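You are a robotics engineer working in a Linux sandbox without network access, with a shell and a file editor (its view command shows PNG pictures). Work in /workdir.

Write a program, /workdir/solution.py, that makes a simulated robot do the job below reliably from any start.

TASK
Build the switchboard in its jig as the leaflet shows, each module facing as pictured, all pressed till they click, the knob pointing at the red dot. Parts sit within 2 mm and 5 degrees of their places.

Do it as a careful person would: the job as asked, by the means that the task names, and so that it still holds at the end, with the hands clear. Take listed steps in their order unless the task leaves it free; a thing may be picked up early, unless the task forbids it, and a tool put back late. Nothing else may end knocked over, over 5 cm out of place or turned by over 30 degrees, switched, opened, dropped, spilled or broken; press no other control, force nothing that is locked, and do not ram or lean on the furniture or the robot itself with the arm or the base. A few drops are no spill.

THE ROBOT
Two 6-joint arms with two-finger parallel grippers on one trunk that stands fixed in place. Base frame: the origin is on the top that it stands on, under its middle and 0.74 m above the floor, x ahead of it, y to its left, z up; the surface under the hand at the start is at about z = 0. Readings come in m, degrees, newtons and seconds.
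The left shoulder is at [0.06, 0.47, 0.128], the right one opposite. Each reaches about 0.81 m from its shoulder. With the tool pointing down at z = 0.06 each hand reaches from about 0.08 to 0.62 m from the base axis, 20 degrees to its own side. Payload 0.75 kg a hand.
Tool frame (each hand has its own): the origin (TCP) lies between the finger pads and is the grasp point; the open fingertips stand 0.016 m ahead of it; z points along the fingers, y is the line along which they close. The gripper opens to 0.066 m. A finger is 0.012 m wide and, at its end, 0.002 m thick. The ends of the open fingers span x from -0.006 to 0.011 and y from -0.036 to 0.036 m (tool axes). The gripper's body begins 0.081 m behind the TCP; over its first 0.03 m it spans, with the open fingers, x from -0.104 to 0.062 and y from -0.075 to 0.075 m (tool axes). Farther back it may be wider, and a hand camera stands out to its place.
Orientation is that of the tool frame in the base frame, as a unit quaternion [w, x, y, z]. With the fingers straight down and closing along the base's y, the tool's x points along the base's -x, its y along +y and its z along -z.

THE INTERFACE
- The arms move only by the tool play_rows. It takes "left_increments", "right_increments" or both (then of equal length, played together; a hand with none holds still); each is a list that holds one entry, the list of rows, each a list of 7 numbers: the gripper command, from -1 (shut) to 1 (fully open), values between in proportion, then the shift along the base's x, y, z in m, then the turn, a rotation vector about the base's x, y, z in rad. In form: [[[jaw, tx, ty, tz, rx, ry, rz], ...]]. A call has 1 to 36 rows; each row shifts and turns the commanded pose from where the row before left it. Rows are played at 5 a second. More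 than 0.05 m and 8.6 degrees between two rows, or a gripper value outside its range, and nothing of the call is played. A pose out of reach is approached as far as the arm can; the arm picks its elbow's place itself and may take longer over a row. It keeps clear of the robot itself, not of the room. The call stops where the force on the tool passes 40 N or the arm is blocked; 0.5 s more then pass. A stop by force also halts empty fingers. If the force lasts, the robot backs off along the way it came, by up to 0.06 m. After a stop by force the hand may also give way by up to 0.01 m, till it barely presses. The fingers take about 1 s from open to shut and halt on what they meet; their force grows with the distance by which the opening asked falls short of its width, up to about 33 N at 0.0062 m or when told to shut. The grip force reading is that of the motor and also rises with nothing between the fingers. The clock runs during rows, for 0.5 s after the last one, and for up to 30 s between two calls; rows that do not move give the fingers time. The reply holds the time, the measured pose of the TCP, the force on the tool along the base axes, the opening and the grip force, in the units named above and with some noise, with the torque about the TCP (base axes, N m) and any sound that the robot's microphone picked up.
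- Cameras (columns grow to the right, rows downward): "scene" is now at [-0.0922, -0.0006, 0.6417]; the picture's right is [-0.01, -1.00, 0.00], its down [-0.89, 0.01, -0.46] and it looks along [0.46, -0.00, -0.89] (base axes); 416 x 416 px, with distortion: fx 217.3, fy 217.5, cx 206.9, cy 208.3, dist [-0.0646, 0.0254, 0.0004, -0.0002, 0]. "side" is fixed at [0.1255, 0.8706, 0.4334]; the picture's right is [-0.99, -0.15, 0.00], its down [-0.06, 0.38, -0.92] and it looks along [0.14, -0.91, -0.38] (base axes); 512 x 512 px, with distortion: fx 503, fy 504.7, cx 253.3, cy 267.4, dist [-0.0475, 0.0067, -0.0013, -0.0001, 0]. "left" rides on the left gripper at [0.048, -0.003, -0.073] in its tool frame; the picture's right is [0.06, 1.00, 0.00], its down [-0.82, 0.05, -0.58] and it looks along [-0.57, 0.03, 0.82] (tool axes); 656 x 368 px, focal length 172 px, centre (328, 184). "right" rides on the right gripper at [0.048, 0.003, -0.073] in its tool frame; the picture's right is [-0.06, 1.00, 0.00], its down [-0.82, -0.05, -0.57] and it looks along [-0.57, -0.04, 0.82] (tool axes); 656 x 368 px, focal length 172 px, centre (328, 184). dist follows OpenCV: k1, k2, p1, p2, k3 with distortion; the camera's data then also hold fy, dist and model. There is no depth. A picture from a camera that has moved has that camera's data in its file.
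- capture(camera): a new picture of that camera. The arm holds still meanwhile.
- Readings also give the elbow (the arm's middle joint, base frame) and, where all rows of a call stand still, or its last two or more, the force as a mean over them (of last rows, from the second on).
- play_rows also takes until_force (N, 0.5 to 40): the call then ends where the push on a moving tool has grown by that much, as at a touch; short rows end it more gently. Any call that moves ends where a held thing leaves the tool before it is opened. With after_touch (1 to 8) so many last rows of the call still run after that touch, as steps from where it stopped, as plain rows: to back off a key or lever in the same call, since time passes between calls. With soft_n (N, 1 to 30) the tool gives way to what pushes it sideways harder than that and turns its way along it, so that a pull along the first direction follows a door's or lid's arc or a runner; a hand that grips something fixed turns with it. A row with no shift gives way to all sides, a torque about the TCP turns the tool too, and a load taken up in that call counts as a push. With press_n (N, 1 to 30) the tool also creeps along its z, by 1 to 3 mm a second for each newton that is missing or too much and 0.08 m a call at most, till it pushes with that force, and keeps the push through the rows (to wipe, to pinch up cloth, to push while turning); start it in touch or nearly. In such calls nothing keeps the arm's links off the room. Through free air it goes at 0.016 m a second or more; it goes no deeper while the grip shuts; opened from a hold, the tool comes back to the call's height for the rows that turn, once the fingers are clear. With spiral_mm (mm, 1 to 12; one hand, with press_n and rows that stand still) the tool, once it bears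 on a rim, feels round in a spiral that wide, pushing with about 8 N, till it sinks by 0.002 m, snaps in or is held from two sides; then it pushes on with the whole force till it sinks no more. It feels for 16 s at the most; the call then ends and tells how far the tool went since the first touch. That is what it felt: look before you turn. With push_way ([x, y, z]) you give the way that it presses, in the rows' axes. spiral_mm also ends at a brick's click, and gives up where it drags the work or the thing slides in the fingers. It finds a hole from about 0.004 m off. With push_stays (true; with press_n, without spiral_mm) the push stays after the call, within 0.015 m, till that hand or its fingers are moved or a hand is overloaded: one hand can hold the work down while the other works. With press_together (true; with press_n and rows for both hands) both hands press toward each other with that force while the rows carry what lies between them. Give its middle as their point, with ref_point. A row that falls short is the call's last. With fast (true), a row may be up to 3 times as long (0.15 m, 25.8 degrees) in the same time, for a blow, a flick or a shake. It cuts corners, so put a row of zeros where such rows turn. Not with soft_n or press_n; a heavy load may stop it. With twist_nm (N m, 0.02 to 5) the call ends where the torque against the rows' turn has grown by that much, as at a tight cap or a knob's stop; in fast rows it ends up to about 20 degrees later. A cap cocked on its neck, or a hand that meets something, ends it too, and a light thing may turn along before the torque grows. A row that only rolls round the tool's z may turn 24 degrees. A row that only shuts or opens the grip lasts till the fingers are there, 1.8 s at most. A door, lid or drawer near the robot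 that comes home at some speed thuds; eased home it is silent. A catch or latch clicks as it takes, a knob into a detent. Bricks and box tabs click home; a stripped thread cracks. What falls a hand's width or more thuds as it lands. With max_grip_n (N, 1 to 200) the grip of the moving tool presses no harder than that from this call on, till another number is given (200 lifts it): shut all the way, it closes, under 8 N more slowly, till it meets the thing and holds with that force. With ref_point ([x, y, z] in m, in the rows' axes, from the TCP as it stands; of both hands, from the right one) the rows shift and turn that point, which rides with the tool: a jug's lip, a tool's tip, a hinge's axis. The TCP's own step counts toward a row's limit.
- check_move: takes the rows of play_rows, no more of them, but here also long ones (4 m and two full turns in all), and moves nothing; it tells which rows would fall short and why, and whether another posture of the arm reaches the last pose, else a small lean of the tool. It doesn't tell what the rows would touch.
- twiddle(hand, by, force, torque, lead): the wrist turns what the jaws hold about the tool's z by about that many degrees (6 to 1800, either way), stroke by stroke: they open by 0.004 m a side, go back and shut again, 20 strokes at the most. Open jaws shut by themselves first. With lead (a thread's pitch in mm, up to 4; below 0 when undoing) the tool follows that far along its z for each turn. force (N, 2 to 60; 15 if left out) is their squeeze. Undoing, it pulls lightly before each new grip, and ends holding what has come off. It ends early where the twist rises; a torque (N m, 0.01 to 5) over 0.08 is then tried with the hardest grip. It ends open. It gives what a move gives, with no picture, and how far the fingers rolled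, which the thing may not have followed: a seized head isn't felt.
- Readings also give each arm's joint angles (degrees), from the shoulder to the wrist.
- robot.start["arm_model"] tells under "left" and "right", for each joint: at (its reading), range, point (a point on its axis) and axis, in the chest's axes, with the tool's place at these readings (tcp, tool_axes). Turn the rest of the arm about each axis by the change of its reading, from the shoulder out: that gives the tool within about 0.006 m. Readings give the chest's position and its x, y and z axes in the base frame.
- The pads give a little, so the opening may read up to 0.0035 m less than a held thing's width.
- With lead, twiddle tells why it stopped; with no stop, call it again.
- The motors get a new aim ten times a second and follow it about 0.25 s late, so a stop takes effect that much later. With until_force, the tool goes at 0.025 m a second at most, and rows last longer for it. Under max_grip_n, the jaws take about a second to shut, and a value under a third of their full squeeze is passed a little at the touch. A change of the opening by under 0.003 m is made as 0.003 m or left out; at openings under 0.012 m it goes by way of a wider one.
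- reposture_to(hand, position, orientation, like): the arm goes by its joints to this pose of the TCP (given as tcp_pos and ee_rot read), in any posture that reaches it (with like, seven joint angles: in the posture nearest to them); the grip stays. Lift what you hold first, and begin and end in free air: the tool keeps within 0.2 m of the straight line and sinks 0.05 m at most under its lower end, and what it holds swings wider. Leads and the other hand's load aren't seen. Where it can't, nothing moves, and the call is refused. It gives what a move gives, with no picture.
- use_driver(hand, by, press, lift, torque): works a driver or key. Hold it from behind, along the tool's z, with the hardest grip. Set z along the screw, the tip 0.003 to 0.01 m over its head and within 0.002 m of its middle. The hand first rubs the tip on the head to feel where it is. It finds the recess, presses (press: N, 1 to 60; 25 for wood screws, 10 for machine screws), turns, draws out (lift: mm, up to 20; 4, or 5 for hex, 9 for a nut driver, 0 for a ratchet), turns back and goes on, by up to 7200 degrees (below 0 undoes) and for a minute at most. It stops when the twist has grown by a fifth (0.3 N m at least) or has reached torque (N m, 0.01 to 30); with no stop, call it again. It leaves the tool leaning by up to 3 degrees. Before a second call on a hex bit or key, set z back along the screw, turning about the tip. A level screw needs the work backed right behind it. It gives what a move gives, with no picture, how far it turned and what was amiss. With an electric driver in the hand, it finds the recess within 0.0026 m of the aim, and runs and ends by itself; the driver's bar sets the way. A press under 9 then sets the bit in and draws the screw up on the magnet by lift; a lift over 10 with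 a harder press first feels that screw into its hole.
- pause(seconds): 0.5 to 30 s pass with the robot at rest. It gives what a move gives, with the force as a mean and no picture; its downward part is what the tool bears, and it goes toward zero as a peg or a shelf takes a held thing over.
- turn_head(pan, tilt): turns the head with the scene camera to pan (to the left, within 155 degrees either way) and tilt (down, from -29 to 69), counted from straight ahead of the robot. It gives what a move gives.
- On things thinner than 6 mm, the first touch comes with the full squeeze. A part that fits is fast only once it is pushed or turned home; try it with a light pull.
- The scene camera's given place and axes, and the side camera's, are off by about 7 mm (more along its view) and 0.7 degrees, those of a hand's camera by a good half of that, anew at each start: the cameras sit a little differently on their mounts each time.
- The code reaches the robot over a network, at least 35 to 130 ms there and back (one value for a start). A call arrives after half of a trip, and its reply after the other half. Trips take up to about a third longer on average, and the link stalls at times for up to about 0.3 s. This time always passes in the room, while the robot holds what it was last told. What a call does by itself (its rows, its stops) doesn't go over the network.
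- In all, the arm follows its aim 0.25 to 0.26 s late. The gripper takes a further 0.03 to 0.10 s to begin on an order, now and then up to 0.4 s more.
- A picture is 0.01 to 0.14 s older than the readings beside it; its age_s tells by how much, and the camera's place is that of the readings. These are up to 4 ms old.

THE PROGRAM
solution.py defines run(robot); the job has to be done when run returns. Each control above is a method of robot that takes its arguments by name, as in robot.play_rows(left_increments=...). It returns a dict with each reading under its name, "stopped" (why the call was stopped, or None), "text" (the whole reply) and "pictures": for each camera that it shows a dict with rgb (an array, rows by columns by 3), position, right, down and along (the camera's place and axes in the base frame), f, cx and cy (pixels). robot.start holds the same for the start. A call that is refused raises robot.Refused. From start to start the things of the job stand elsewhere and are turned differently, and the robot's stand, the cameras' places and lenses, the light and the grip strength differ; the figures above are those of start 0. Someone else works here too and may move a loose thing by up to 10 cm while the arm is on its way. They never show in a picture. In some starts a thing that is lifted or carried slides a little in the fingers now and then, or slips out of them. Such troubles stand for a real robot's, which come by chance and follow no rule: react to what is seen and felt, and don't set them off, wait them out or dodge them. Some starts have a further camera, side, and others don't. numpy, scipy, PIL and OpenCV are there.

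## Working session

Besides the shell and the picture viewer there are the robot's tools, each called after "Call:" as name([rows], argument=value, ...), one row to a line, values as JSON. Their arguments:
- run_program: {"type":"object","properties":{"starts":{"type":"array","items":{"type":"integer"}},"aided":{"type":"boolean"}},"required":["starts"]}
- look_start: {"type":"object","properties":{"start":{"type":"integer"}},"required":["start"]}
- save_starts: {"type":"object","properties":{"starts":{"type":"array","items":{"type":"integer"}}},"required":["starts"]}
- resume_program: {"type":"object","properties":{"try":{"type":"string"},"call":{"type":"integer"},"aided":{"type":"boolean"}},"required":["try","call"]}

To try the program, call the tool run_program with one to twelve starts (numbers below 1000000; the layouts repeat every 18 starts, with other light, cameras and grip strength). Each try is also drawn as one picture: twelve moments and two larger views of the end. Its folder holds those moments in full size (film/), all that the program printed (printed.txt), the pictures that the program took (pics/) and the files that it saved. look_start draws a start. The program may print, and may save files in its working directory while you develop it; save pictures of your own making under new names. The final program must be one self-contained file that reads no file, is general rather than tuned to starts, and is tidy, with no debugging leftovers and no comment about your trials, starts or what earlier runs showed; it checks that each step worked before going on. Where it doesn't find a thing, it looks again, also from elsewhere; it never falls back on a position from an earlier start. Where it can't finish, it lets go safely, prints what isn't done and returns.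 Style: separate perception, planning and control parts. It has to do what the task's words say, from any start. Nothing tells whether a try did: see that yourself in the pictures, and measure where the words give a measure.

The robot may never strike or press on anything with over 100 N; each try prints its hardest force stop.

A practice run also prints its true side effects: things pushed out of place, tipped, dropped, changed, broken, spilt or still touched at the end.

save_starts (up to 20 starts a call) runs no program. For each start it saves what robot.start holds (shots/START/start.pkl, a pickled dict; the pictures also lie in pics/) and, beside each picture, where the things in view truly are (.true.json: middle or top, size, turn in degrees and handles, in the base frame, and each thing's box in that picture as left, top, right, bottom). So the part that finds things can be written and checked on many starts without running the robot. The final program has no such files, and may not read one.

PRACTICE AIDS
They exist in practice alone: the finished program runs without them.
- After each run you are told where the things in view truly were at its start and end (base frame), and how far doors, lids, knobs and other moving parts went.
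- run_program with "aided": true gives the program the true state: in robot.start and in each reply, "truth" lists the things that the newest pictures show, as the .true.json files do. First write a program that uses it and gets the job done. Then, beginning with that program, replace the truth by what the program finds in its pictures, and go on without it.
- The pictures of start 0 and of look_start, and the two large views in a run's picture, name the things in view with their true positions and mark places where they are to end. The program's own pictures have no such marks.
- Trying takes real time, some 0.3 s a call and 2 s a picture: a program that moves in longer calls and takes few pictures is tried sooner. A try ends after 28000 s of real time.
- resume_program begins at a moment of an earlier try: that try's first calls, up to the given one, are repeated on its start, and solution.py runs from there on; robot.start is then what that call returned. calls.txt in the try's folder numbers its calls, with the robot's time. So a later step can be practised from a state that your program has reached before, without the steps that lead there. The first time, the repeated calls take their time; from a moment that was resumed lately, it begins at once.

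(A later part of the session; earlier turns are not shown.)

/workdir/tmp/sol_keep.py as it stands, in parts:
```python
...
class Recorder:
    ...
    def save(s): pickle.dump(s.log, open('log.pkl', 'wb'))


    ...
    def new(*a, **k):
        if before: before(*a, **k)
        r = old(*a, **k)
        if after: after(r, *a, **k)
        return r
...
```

View /workdir/runs/052_start196/pics/515_right.png

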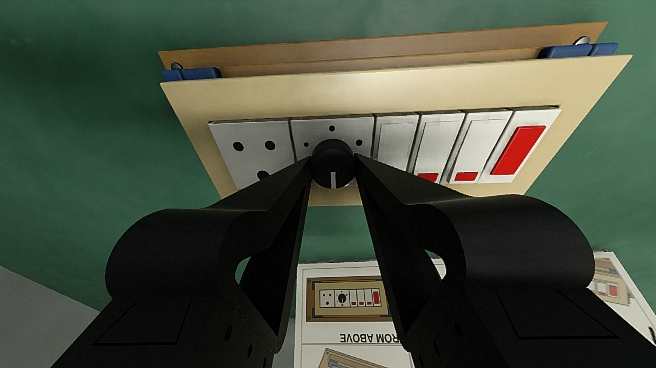

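Call:
run_program(starts=[197,198,199,200,201,202,203,204,205,206,207,208])

```text
start 197: the program ran to its end; ended at 689 s after 420 calls; force stops 0; side effects: none; picture: runs/053_start197/film.png
truly, at the start (base frame, m): module grid middle [0.146, 0.301, 0.005], turned -8.0 degrees; pilot light middle [0.239, -0.223, 0.011], turned 4.0 degrees; rocker switch middle [0.227, -0.037, 0.011], turned 150.0 degrees; rocker switch middle [0.212, -0.375, 0.011], turned -88.0 degrees; rocker switch middle [0.259, -0.137, 0.011], turned 177.0 degrees; fan regulator middle [0.408, -0.363, 0.019], turned 123.0 degrees; outlet module middle [0.392, -0.247, 0.015], turned -84.0 degrees; regulator knob middle [0.33, -0.135, 0.007], turned -175.0 degrees; face plate middle [0.401, 0.403, 0.005], turned -90.0 degrees; switchboard leaflet middle [0.582, -0.069, 0.133], turned -98.0 degrees
truly, at the end (base frame, m): module grid middle [0.338, 0.071, 0.035], turned -90.0 degrees; pilot light middle [0.337, 0.151, 0.038], turned -90.0 degrees; rocker switch middle [0.337, 0.128, 0.039], turned -90.0 degrees; rocker switch middle [0.338, 0.082, 0.039], turned -90.0 degrees; rocker switch middle [0.337, 0.105, 0.039], turned -90.0 degrees; fan regulator middle [0.338, 0.048, 0.041], turned -90.0 degrees; outlet module middle [0.338, 0.002, 0.037], turned -90.0 degrees; regulator knob middle [0.338, 0.048, 0.059], turned -91.0 degrees; face plate middle [0.338, 0.071, 0.045], turned 90.0 degrees

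start 198: the program ran to its end; ended at 644 s after 405 calls; force stops 0; side effects: none; picture: runs/053_start198/film.png
truly, at the start (base frame, m): module grid middle [0.228, 0.243, 0.005], turned 94.0 degrees; pilot light middle [0.222, -0.102, 0.011], turned -67.0 degrees; rocker switch middle [0.31, -0.195, 0.011], turned -166.0 degrees; rocker switch middle [0.371, -0.369, 0.011], turned -105.0 degrees; rocker switch middle [0.471, -0.175, 0.011], turned -147.0 degrees; fan regulator middle [0.13, -0.191, 0.019], turned 57.0 degrees; outlet module middle [0.192, -0.292, 0.015], turned 153.0 degrees; regulator knob middle [0.404, -0.283, 0.007], turned -153.0 degrees; face plate middle [0.48, 0.301, 0.005], turned -120.0 degrees; switchboard leaflet middle [0.633, -0.078, 0.133], turned -95.0 degrees
truly, at the end (base frame, m): module grid middle [0.338, -0.03, 0.035], turned -90.0 degrees; pilot light middle [0.338, 0.05, 0.038], turned 90.0 degrees; rocker switch middle [0.338, 0.004, 0.039], turned -90.0 degrees; rocker switch middle [0.338, -0.019, 0.039], turned -90.0 degrees; rocker switch middle [0.338, 0.027, 0.039], turned -90.0 degrees; fan regulator middle [0.338, -0.053, 0.041], turned -90.0 degrees; outlet module middle [0.338, -0.099, 0.037], turned -90.0 degrees; regulator knob middle [0.338, -0.053, 0.059], turned -90.0 degrees; face plate middle [0.338, -0.03, 0.045], turned -90.0 degrees

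start 199: the program ran to its end; ended at 596 s after 379 calls; force stops 0; side effects: none; picture: runs/053_start199/film.png
truly, at the start (base frame, m): module grid middle [0.196, 0.241, 0.005], turned 167.0 degrees; pilot light middle [0.445, -0.025, 0.011], turned -74.0 degrees; rocker switch middle [0.175, -0.074, 0.011], turned -167.0 degrees; rocker switch middle [0.185, -0.318, 0.011], turned -54.0 degrees; rocker switch middle [0.344, -0.167, 0.011], turned -36.0 degrees; fan regulator middle [0.272, -0.401, 0.019], turned 167.0 degrees; outlet module middle [0.329, -0.26, 0.015], turned -13.0 degrees; regulator knob middle [0.413, -0.182, 0.007], turned 56.0 degrees; face plate middle [0.437, 0.157, 0.005], turned 84.0 degrees; switchboard leaflet middle [0.62, 0.029, 0.133], turned -86.0 degrees
truly, at the end (base frame, m): module grid middle [0.287, 0.02, 0.035], turned -90.0 degrees; pilot light middle [0.287, 0.1, 0.038], turned 90.0 degrees; rocker switch middle [0.287, 0.077, 0.039], turned -90.0 degrees; rocker switch middle [0.287, 0.031, 0.039], turned -90.0 degrees; rocker switch middle [0.287, 0.054, 0.039], turned -90.0 degrees; fan regulator middle [0.288, -0.003, 0.041], turned -90.0 degrees; outlet module middle [0.288, -0.049, 0.037], turned -90.0 degrees; regulator knob middle [0.288, -0.003, 0.059], turned -90.0 degrees; face plate middle [0.287, 0.02, 0.045], turned 90.0 degrees
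Mishap: the left arm was stopped (stopped in row 17 (left hand): the held thing left the tool; the commanded pose is now the measured one)

start 200: the program ran to its end; ended at 687 s after 430 calls; force stops 0; side effects: none; picture: runs/053_start200/film.png
truly, at the start (base frame, m): module grid middle [0.069, 0.174, 0.005], turned 154.0 degrees; pilot light middle [0.268, -0.388, 0.011], turned -140.0 degrees; rocker switch middle [0.083, -0.11, 0.011], turned 6.0 degrees; rocker switch middle [0.191, -0.29, 0.011], turned -50.0 degrees; rocker switch middle [0.294, -0.226, 0.011], turned 91.0 degrees; fan regulator middle [0.363, -0.273, 0.019], turned -118.0 degrees; outlet module middle [0.212, -0.143, 0.015], turned -109.0 degrees; regulator knob middle [0.357, 0.072, 0.007], turned 76.0 degrees; face plate middle [0.416, 0.39, 0.005], turned -73.0 degrees; switchboard leaflet middle [0.524, 0.012, 0.133], turned -89.0 degrees
truly, at the end (base frame, m): module grid middle [0.238, 0.07, 0.035], turned -90.0 degrees; pilot light middle [0.238, 0.15, 0.038], turned -90.0 degrees; rocker switch middle [0.238, 0.127, 0.039], turned -90.0 degrees; rocker switch middle [0.238, 0.081, 0.039], turned -90.0 degrees; rocker switch middle [0.238, 0.104, 0.039], turned -90.0 degrees; fan regulator middle [0.238, 0.047, 0.041], turned -90.0 degrees; outlet module middle [0.238, 0.001, 0.037], turned -90.0 degrees; regulator knob middle [0.238, 0.047, 0.059], turned -90.0 degrees; face plate middle [0.238, 0.07, 0.045], turned -90.0 degrees
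Mishap: the rocker is not where it was

start 201: the program ran to its end; ended at 691 s after 435 calls; force stops 0; side effects: none; picture: runs/053_start201/film.png
truly, at the start (base frame, m): module grid middle [0.2, 0.296, 0.005], turned -65.0 degrees; pilot light middle [0.122, -0.296, 0.011], turned 2.0 degrees; rocker switch middle [0.366, -0.257, 0.011], turned -89.0 degrees; rocker switch middle [0.217, -0.415, 0.011], turned 94.0 degrees; rocker switch middle [0.211, -0.216, 0.011], turned -56.0 degrees; fan regulator middle [0.392, -0.529, 0.019], turned -63.0 degrees; outlet module middle [0.44, -0.306, 0.015], turned -18.0 degrees; regulator knob middle [0.43, -0.187, 0.007], turned 59.0 degrees; face plate middle [0.55, 0.262, 0.005], turned 4.0 degrees; switchboard leaflet middle [0.623, -0.145, 0.133], turned -95.0 degrees
truly, at the end (base frame, m): module grid middle [0.338, -0.081, 0.035], turned -90.0 degrees; pilot light middle [0.338, 0.0, 0.038], turned -90.0 degrees; rocker switch middle [0.338, -0.023, 0.039], turned -90.0 degrees; rocker switch middle [0.338, -0.069, 0.039], turned -90.0 degrees; rocker switch middle [0.338, -0.046, 0.039], turned -90.0 degrees; fan regulator middle [0.338, -0.104, 0.041], turned -90.0 degrees; outlet module middle [0.338, -0.15, 0.037], turned -90.0 degrees; regulator knob middle [0.338, -0.104, 0.059], turned -91.0 degrees; face plate middle [0.338, -0.081, 0.045], turned -90.0 degrees; green spool middle [0.449, 0.79, 0.031], turned -180.0 degrees

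start 202: the program ran to its end; ended at 646 s after 398 calls; force stops 0; side effects: none; picture: runs/053_start202/film.png
truly, at the start (base frame, m): module grid middle [0.145, 0.244, 0.005], turned -19.0 degrees; pilot light middle [0.137, -0.208, 0.011], turned -85.0 degrees; rocker switch middle [0.29, -0.17, 0.011], turned -114.0 degrees; rocker switch middle [0.343, -0.444, 0.011], turned 135.0 degrees; rocker switch middle [0.425, -0.031, 0.011], turned 82.0 degrees; fan regulator middle [0.206, 0.012, 0.019], turned 76.0 degrees; outlet module middle [0.366, -0.272, 0.015], turned 111.0 degrees; regulator knob middle [0.45, -0.155, 0.007], turned -162.0 degrees; face plate middle [0.414, 0.338, 0.005], turned 59.0 degrees; switchboard leaflet middle [0.653, 0.086, 0.133], turned -85.0 degrees
truly, at the end (base frame, m): module grid middle [0.337, 0.02, 0.035], turned -90.0 degrees; pilot light middle [0.337, 0.1, 0.038], turned 90.0 degrees; rocker switch middle [0.337, 0.077, 0.039], turned -90.0 degrees; rocker switch middle [0.337, 0.031, 0.039], turned -90.0 degrees; rocker switch middle [0.337, 0.054, 0.039], turned -90.0 degrees; fan regulator middle [0.338, -0.003, 0.041], turned -90.0 degrees; outlet module middle [0.338, -0.049, 0.037], turned -90.0 degrees; regulator knob middle [0.338, -0.003, 0.059], turned -91.0 degrees; face plate middle [0.337, 0.02, 0.045], turned 90.0 degrees

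start 203: the program ran to its end; ended at 836 s after 499 calls; force stops 0; side effects: none; picture: runs/053_start203/film.png
truly, at the start (base frame, m): module grid middle [0.097, 0.235, 0.005], turned -168.0 degrees; pilot light middle [0.21, 0.078, 0.011], turned -172.0 degrees; rocker switch middle [0.168, -0.053, 0.011], turned -122.0 degrees; rocker switch middle [0.237, -0.376, 0.011], turned 10.0 degrees; rocker switch middle [0.233, -0.103, 0.011], turned -166.0 degrees; fan regulator middle [0.351, -0.291, 0.019], turned -108.0 degrees; outlet module middle [0.388, -0.127, 0.015], turned -83.0 degrees; regulator knob middle [0.316, -0.09, 0.007], turned -91.0 degrees; face plate middle [0.401, 0.225, 0.005], turned 98.0 degrees; switchboard leaflet middle [0.604, -0.003, 0.133], turned -98.0 degrees
truly, at the end (base frame, m): module grid middle [0.288, 0.071, 0.035], turned -90.0 degrees; pilot light middle [0.288, 0.151, 0.038], turned -90.0 degrees; rocker switch middle [0.288, 0.128, 0.039], turned -90.0 degrees; rocker switch middle [0.288, 0.082, 0.039], turned -90.0 degrees; rocker switch middle [0.288, 0.105, 0.039], turned -90.0 degrees; fan regulator middle [0.288, 0.048, 0.041], turned -90.0 degrees; outlet module middle [0.288, 0.002, 0.037], turned -90.0 degrees; regulator knob middle [0.288, 0.048, 0.059], turned -90.0 degrees; face plate middle [0.288, 0.071, 0.045], turned 90.0 degrees
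Mishap: the left arm was stopped (stopped in row 13 (left hand): the held thing left the tool; the commanded pose is now the measured one)
Mishap: the grid is not in the fingers as it should be
Mishap: the grid has left the fingers
Mishap: the grid is not where it was
Mishap: the plate is not in the fingers as it should be
Mishap: the left arm was stopped (stopped in row 22 (left hand): the held thing left the tool; the commanded pose is now the measured one)
Mishap: the plate is not held fit for seating

start 204: the program ran to its end; ended at 594 s after 395 calls; force stops 0; side effects: none; picture: runs/053_start204/film.png
truly, at the start (base frame, m): module grid middle [0.231, 0.401, 0.005], turned -132.0 degrees; pilot light middle [0.03, -0.123, 0.011], turned -174.0 degrees; rocker switch middle [0.129, -0.082, 0.011], turned 111.0 degrees; rocker switch middle [0.187, -0.176, 0.011], turned -10.0 degrees; rocker switch middle [0.289, -0.159, 0.011], turned 21.0 degrees; fan regulator middle [0.404, -0.062, 0.019], turned -171.0 degrees; outlet module middle [0.343, -0.274, 0.015], turned -165.0 degrees; regulator knob middle [0.39, -0.172, 0.007], turned 109.0 degrees; face plate middle [0.459, 0.342, 0.005], turned -6.0 degrees; switchboard leaflet middle [0.584, -0.003, 0.133], turned -99.0 degrees
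truly, at the end (base frame, m): module grid middle [0.287, 0.02, 0.035], turned -90.0 degrees; pilot light middle [0.287, 0.1, 0.038], turned -90.0 degrees; rocker switch middle [0.287, 0.054, 0.039], turned -90.0 degrees; rocker switch middle [0.287, 0.031, 0.039], turned -90.0 degrees; rocker switch middle [0.287, 0.077, 0.039], turned -90.0 degrees; fan regulator middle [0.288, -0.003, 0.041], turned -90.0 degrees; outlet module middle [0.288, -0.049, 0.037], turned -90.0 degrees; regulator knob middle [0.288, -0.003, 0.059], turned -90.0 degrees; face plate middle [0.287, 0.02, 0.045], turned -90.0 degrees
Mishap: the pilot is not where it was

start 205: the program ran to its end; ended at 789 s after 480 calls; force stops 0; side effects: none; picture: runs/053_start205/film.png
truly, at the start (base frame, m): module grid middle [0.17, 0.204, 0.005], turned -129.0 degrees; pilot light middle [0.377, -0.432, 0.011], turned -154.0 degrees; rocker switch middle [0.174, -0.065, 0.011], turned 14.0 degrees; rocker switch middle [0.008, -0.333, 0.011], turned -99.0 degrees; rocker switch middle [0.2, -0.181, 0.011], turned 111.0 degrees; fan regulator middle [0.212, -0.355, 0.019], turned -54.0 degrees; outlet module middle [0.31, -0.34, 0.015], turned 9.0 degrees; regulator knob middle [0.378, -0.188, 0.007], turned 84.0 degrees; face plate middle [0.47, 0.24, 0.005], turned -54.0 degrees; switchboard leaflet middle [0.586, -0.166, 0.133], turned -93.0 degrees
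truly, at the end (base frame, m): module grid middle [0.288, -0.08, 0.035], turned -90.0 degrees; pilot light middle [0.288, 0.001, 0.038], turned 90.0 degrees; rocker switch middle [0.288, -0.022, 0.039], turned -90.0 degrees; rocker switch middle [0.288, -0.068, 0.039], turned -90.0 degrees; rocker switch middle [0.288, -0.045, 0.039], turned -91.0 degrees; fan regulator middle [0.288, -0.103, 0.041], turned -90.0 degrees; outlet module middle [0.288, -0.149, 0.037], turned -90.0 degrees; regulator knob middle [0.288, -0.103, 0.059], turned -90.0 degrees; face plate middle [0.288, -0.08, 0.045], turned -90.0 degrees; green spool middle [0.399, 0.79, 0.031], turned -180.0 degrees; switchboard leaflet middle [0.586, -0.166, 0.133], turned -93.0 degrees

start 206: the program ran to its end; ended at 648 s after 412 calls; force stops 0; side effects: none; picture: runs/053_start206/film.png
truly, at the start (base frame, m): module grid middle [0.094, 0.157, 0.005], turned 89.0 degrees; pilot light middle [0.127, -0.075, 0.011], turned -176.0 degrees; rocker switch middle [0.049, -0.137, 0.011], turned -25.0 degrees; rocker switch middle [0.269, -0.365, 0.011], turned 90.0 degrees; rocker switch middle [0.336, -0.21, 0.011], turned -113.0 degrees; fan regulator middle [0.422, -0.355, 0.019], turned 161.0 degrees; outlet module middle [0.183, -0.37, 0.015], turned 7.0 degrees; regulator knob middle [0.417, -0.279, 0.007], turned -131.0 degrees; face plate middle [0.371, 0.298, 0.005], turned 135.0 degrees; switchboard leaflet middle [0.558, -0.087, 0.133], turned -88.0 degrees
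truly, at the end (base frame, m): module grid middle [0.238, -0.08, 0.035], turned -90.0 degrees; pilot light middle [0.238, 0.0, 0.038], turned 90.0 degrees; rocker switch middle [0.238, -0.046, 0.039], turned -90.0 degrees; rocker switch middle [0.238, -0.069, 0.039], turned -90.0 degrees; rocker switch middle [0.238, -0.023, 0.039], turned -90.0 degrees; fan regulator middle [0.238, -0.103, 0.041], turned -90.0 degrees; outlet module middle [0.238, -0.149, 0.037], turned -90.0 degrees; regulator knob middle [0.238, -0.103, 0.059], turned -91.0 degrees; face plate middle [0.238, -0.08, 0.045], turned -90.0 degrees; green spool middle [0.349, 0.79, 0.031], turned -180.0 degrees; red spool middle [0.349, 0.84, 0.031], turned -180.0 degrees

start 207: the program ran to its end; ended at 698 s after 441 calls; force stops 0; side effects: none; picture: runs/053_start207/film.png
truly, at the start (base frame, m): module grid middle [0.164, 0.186, 0.005], turned 77.0 degrees; pilot light middle [0.48, -0.114, 0.011], turned -93.0 degrees; rocker switch middle [0.224, -0.164, 0.011], turned 78.0 degrees; rocker switch middle [0.163, -0.299, 0.011], turned 64.0 degrees; rocker switch middle [0.34, -0.184, 0.011], turned 94.0 degrees; fan regulator middle [0.353, -0.287, 0.019], turned -69.0 degrees; outlet module middle [0.453, -0.288, 0.015], turned -87.0 degrees; regulator knob middle [0.407, -0.171, 0.007], turned 67.0 degrees; face plate middle [0.381, 0.411, 0.005], turned -107.0 degrees; switchboard leaflet middle [0.646, 0.035, 0.133], turned -93.0 degrees
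truly, at the end (base frame, m): module grid middle [0.338, 0.02, 0.035], turned -90.0 degrees; pilot light middle [0.338, 0.1, 0.038], turned -90.0 degrees; rocker switch middle [0.338, 0.054, 0.039], turned -90.0 degrees; rocker switch middle [0.338, 0.031, 0.039], turned -90.0 degrees; rocker switch middle [0.338, 0.077, 0.039], turned -90.0 degrees; fan regulator middle [0.338, -0.003, 0.041], turned -90.0 degrees; outlet module middle [0.338, -0.049, 0.037], turned -90.0 degrees; regulator knob middle [0.338, -0.003, 0.059], turned -90.0 degrees; face plate middle [0.338, 0.02, 0.045], turned 90.0 degrees
Mishap: the left arm was stopped (stopped in row 5 (left hand): the held thing left the tool; the commanded pose is now the measured one)

start 208: the program ran to its end; ended at 595 s after 374 calls; force stops 0; side effects: none; picture: runs/053_start208/film.png
truly, at the start (base frame, m): module grid middle [0.15, 0.081, 0.005], turned 79.0 degrees; pilot light middle [0.279, -0.337, 0.011], turned 148.0 degrees; rocker switch middle [0.221, -0.202, 0.011], turned 132.0 degrees; rocker switch middle [0.129, -0.341, 0.011], turned 54.0 degrees; rocker switch middle [0.322, -0.171, 0.011], turned 98.0 degrees; fan regulator middle [0.479, -0.334, 0.019], turned -92.0 degrees; outlet module middle [0.404, -0.238, 0.015], turned -117.0 degrees; regulator knob middle [0.486, -0.257, 0.007], turned 142.0 degrees; face plate middle [0.473, 0.422, 0.005], turned -50.0 degrees; switchboard leaflet middle [0.636, -0.046, 0.133], turned -94.0 degrees
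truly, at the end (base frame, m): module grid middle [0.337, 0.02, 0.035], turned -90.0 degrees; pilot light middle [0.337, 0.1, 0.038], turned -90.0 degrees; rocker switch middle [0.337, 0.054, 0.039], turned -90.0 degrees; rocker switch middle [0.337, 0.031, 0.039], turned -90.0 degrees; rocker switch middle [0.337, 0.077, 0.039], turned -90.0 degrees; fan regulator middle [0.338, -0.003, 0.041], turned -90.0 degrees; outlet module middle [0.338, -0.049, 0.037], turned -90.0 degrees; regulator knob middle [0.338, -0.003, 0.059], turned -90.0 degrees; face plate middle [0.337, 0.02, 0.045], turned 90.0 degrees
```

```bash
cd /workdir && cmp solution.py runs/053_start203/solution.py && echo same && python3 - <<'E'
import glob
from PIL import Image
fs=sorted(f for f in glob.glob('runs/053_start203/pics/*.png') if 'scene' not in f and 'side' not in f)
fs=fs[-9:]
print(fs)
W,H=656,368
im=Image.new('RGB',(W*3,H*3))
for i,f in enumerate(fs): im.paste(Image.open(f).convert('RGB'),((i%3)*W,(i//3)*H))
im.save('tmp/last203.png')
E
```

```text
same
['runs/053_start203/pics/502_right.png', 'runs/053_start203/pics/504_right.png', 'runs/053_start203/pics/508_right.png', 'runs/053_start203/pics/520_left.png', 'runs/053_start203/pics/522_left.png', 'runs/053_start203/pics/526_left.png', 'runs/053_start203/pics/529_left.png', 'runs/053_start203/pics/532_left.png', 'runs/053_start203/pics/541_left.png']
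```

View /workdir/runs/053_start203/film.png

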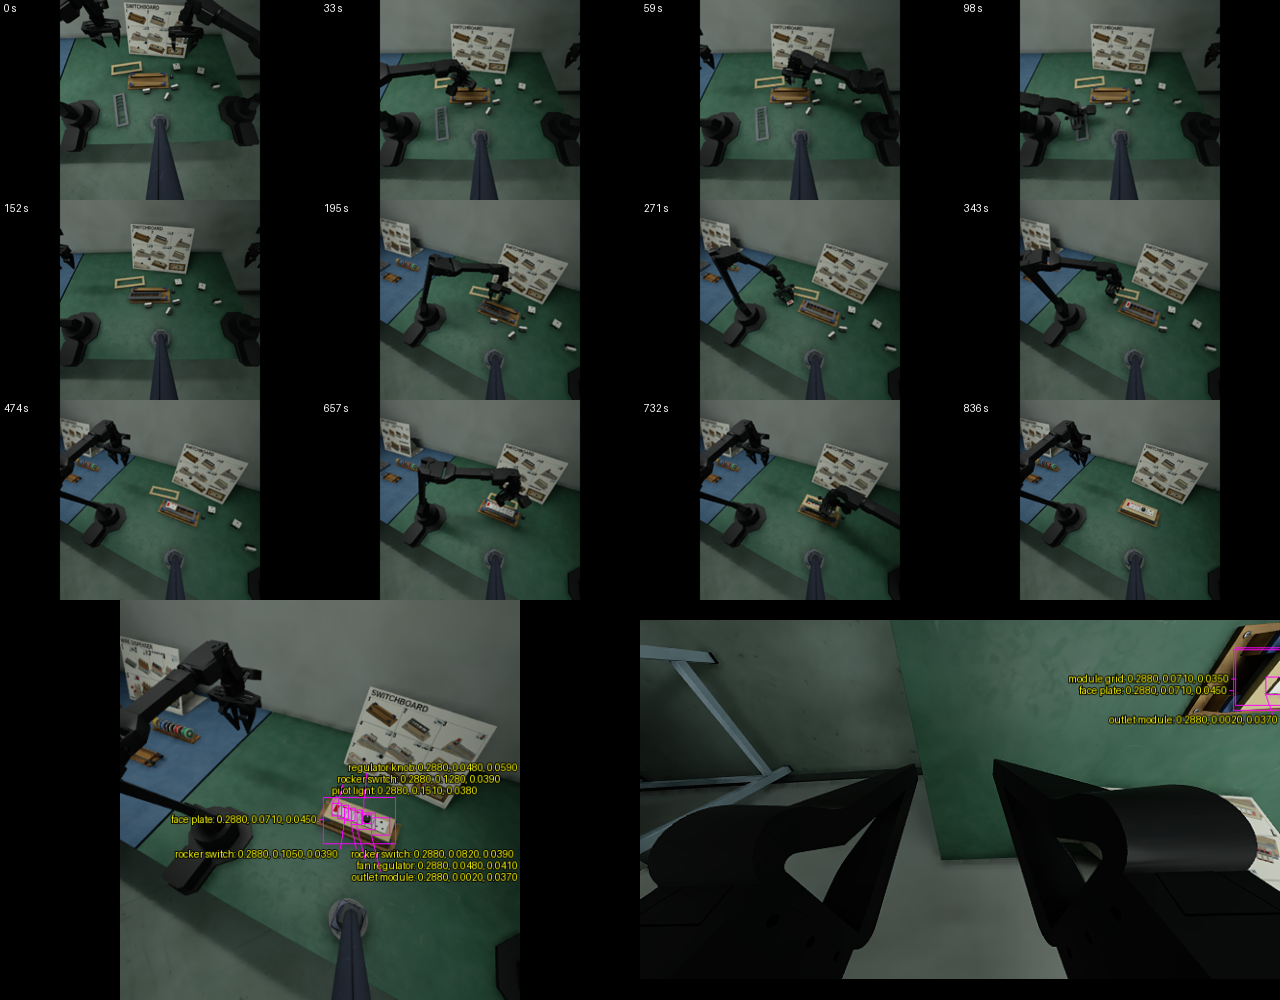

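View /workdir/tmp/last203.png

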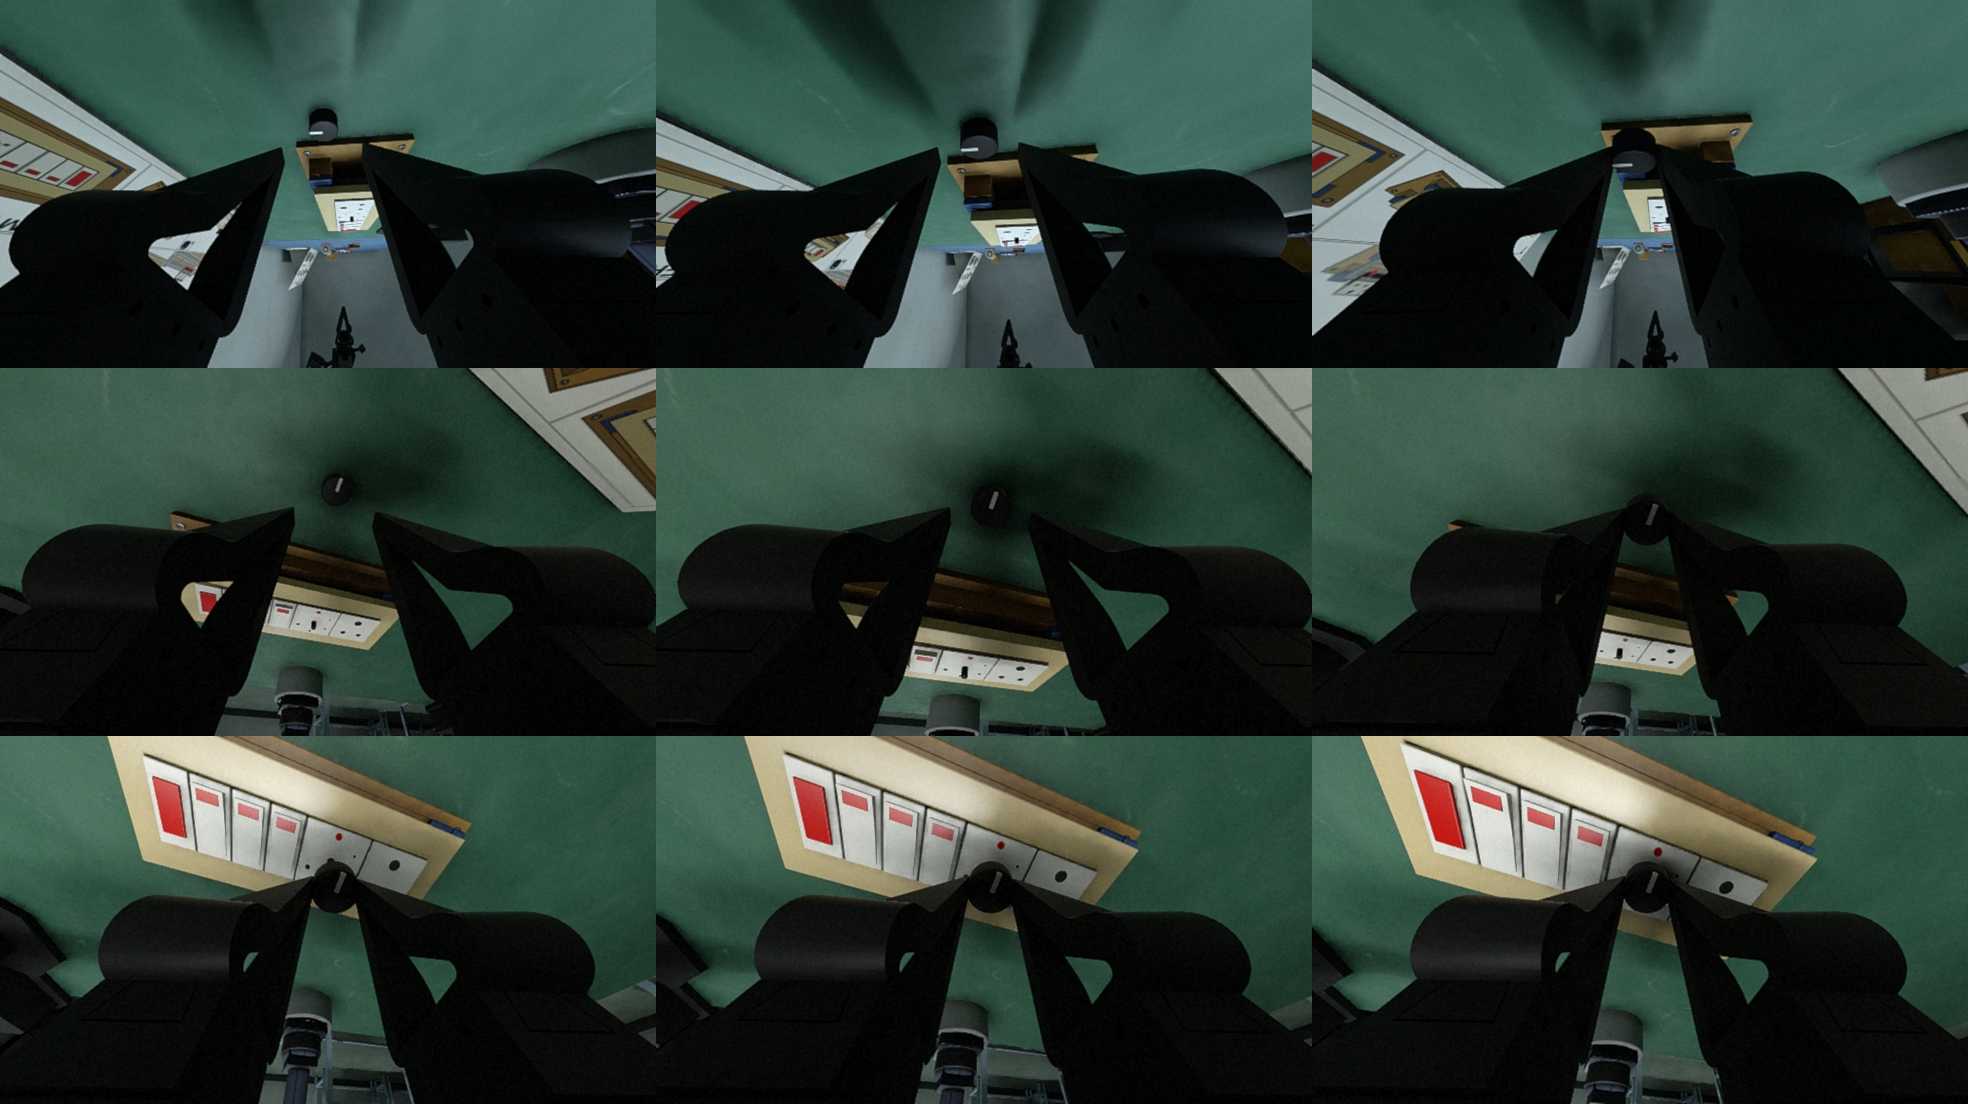

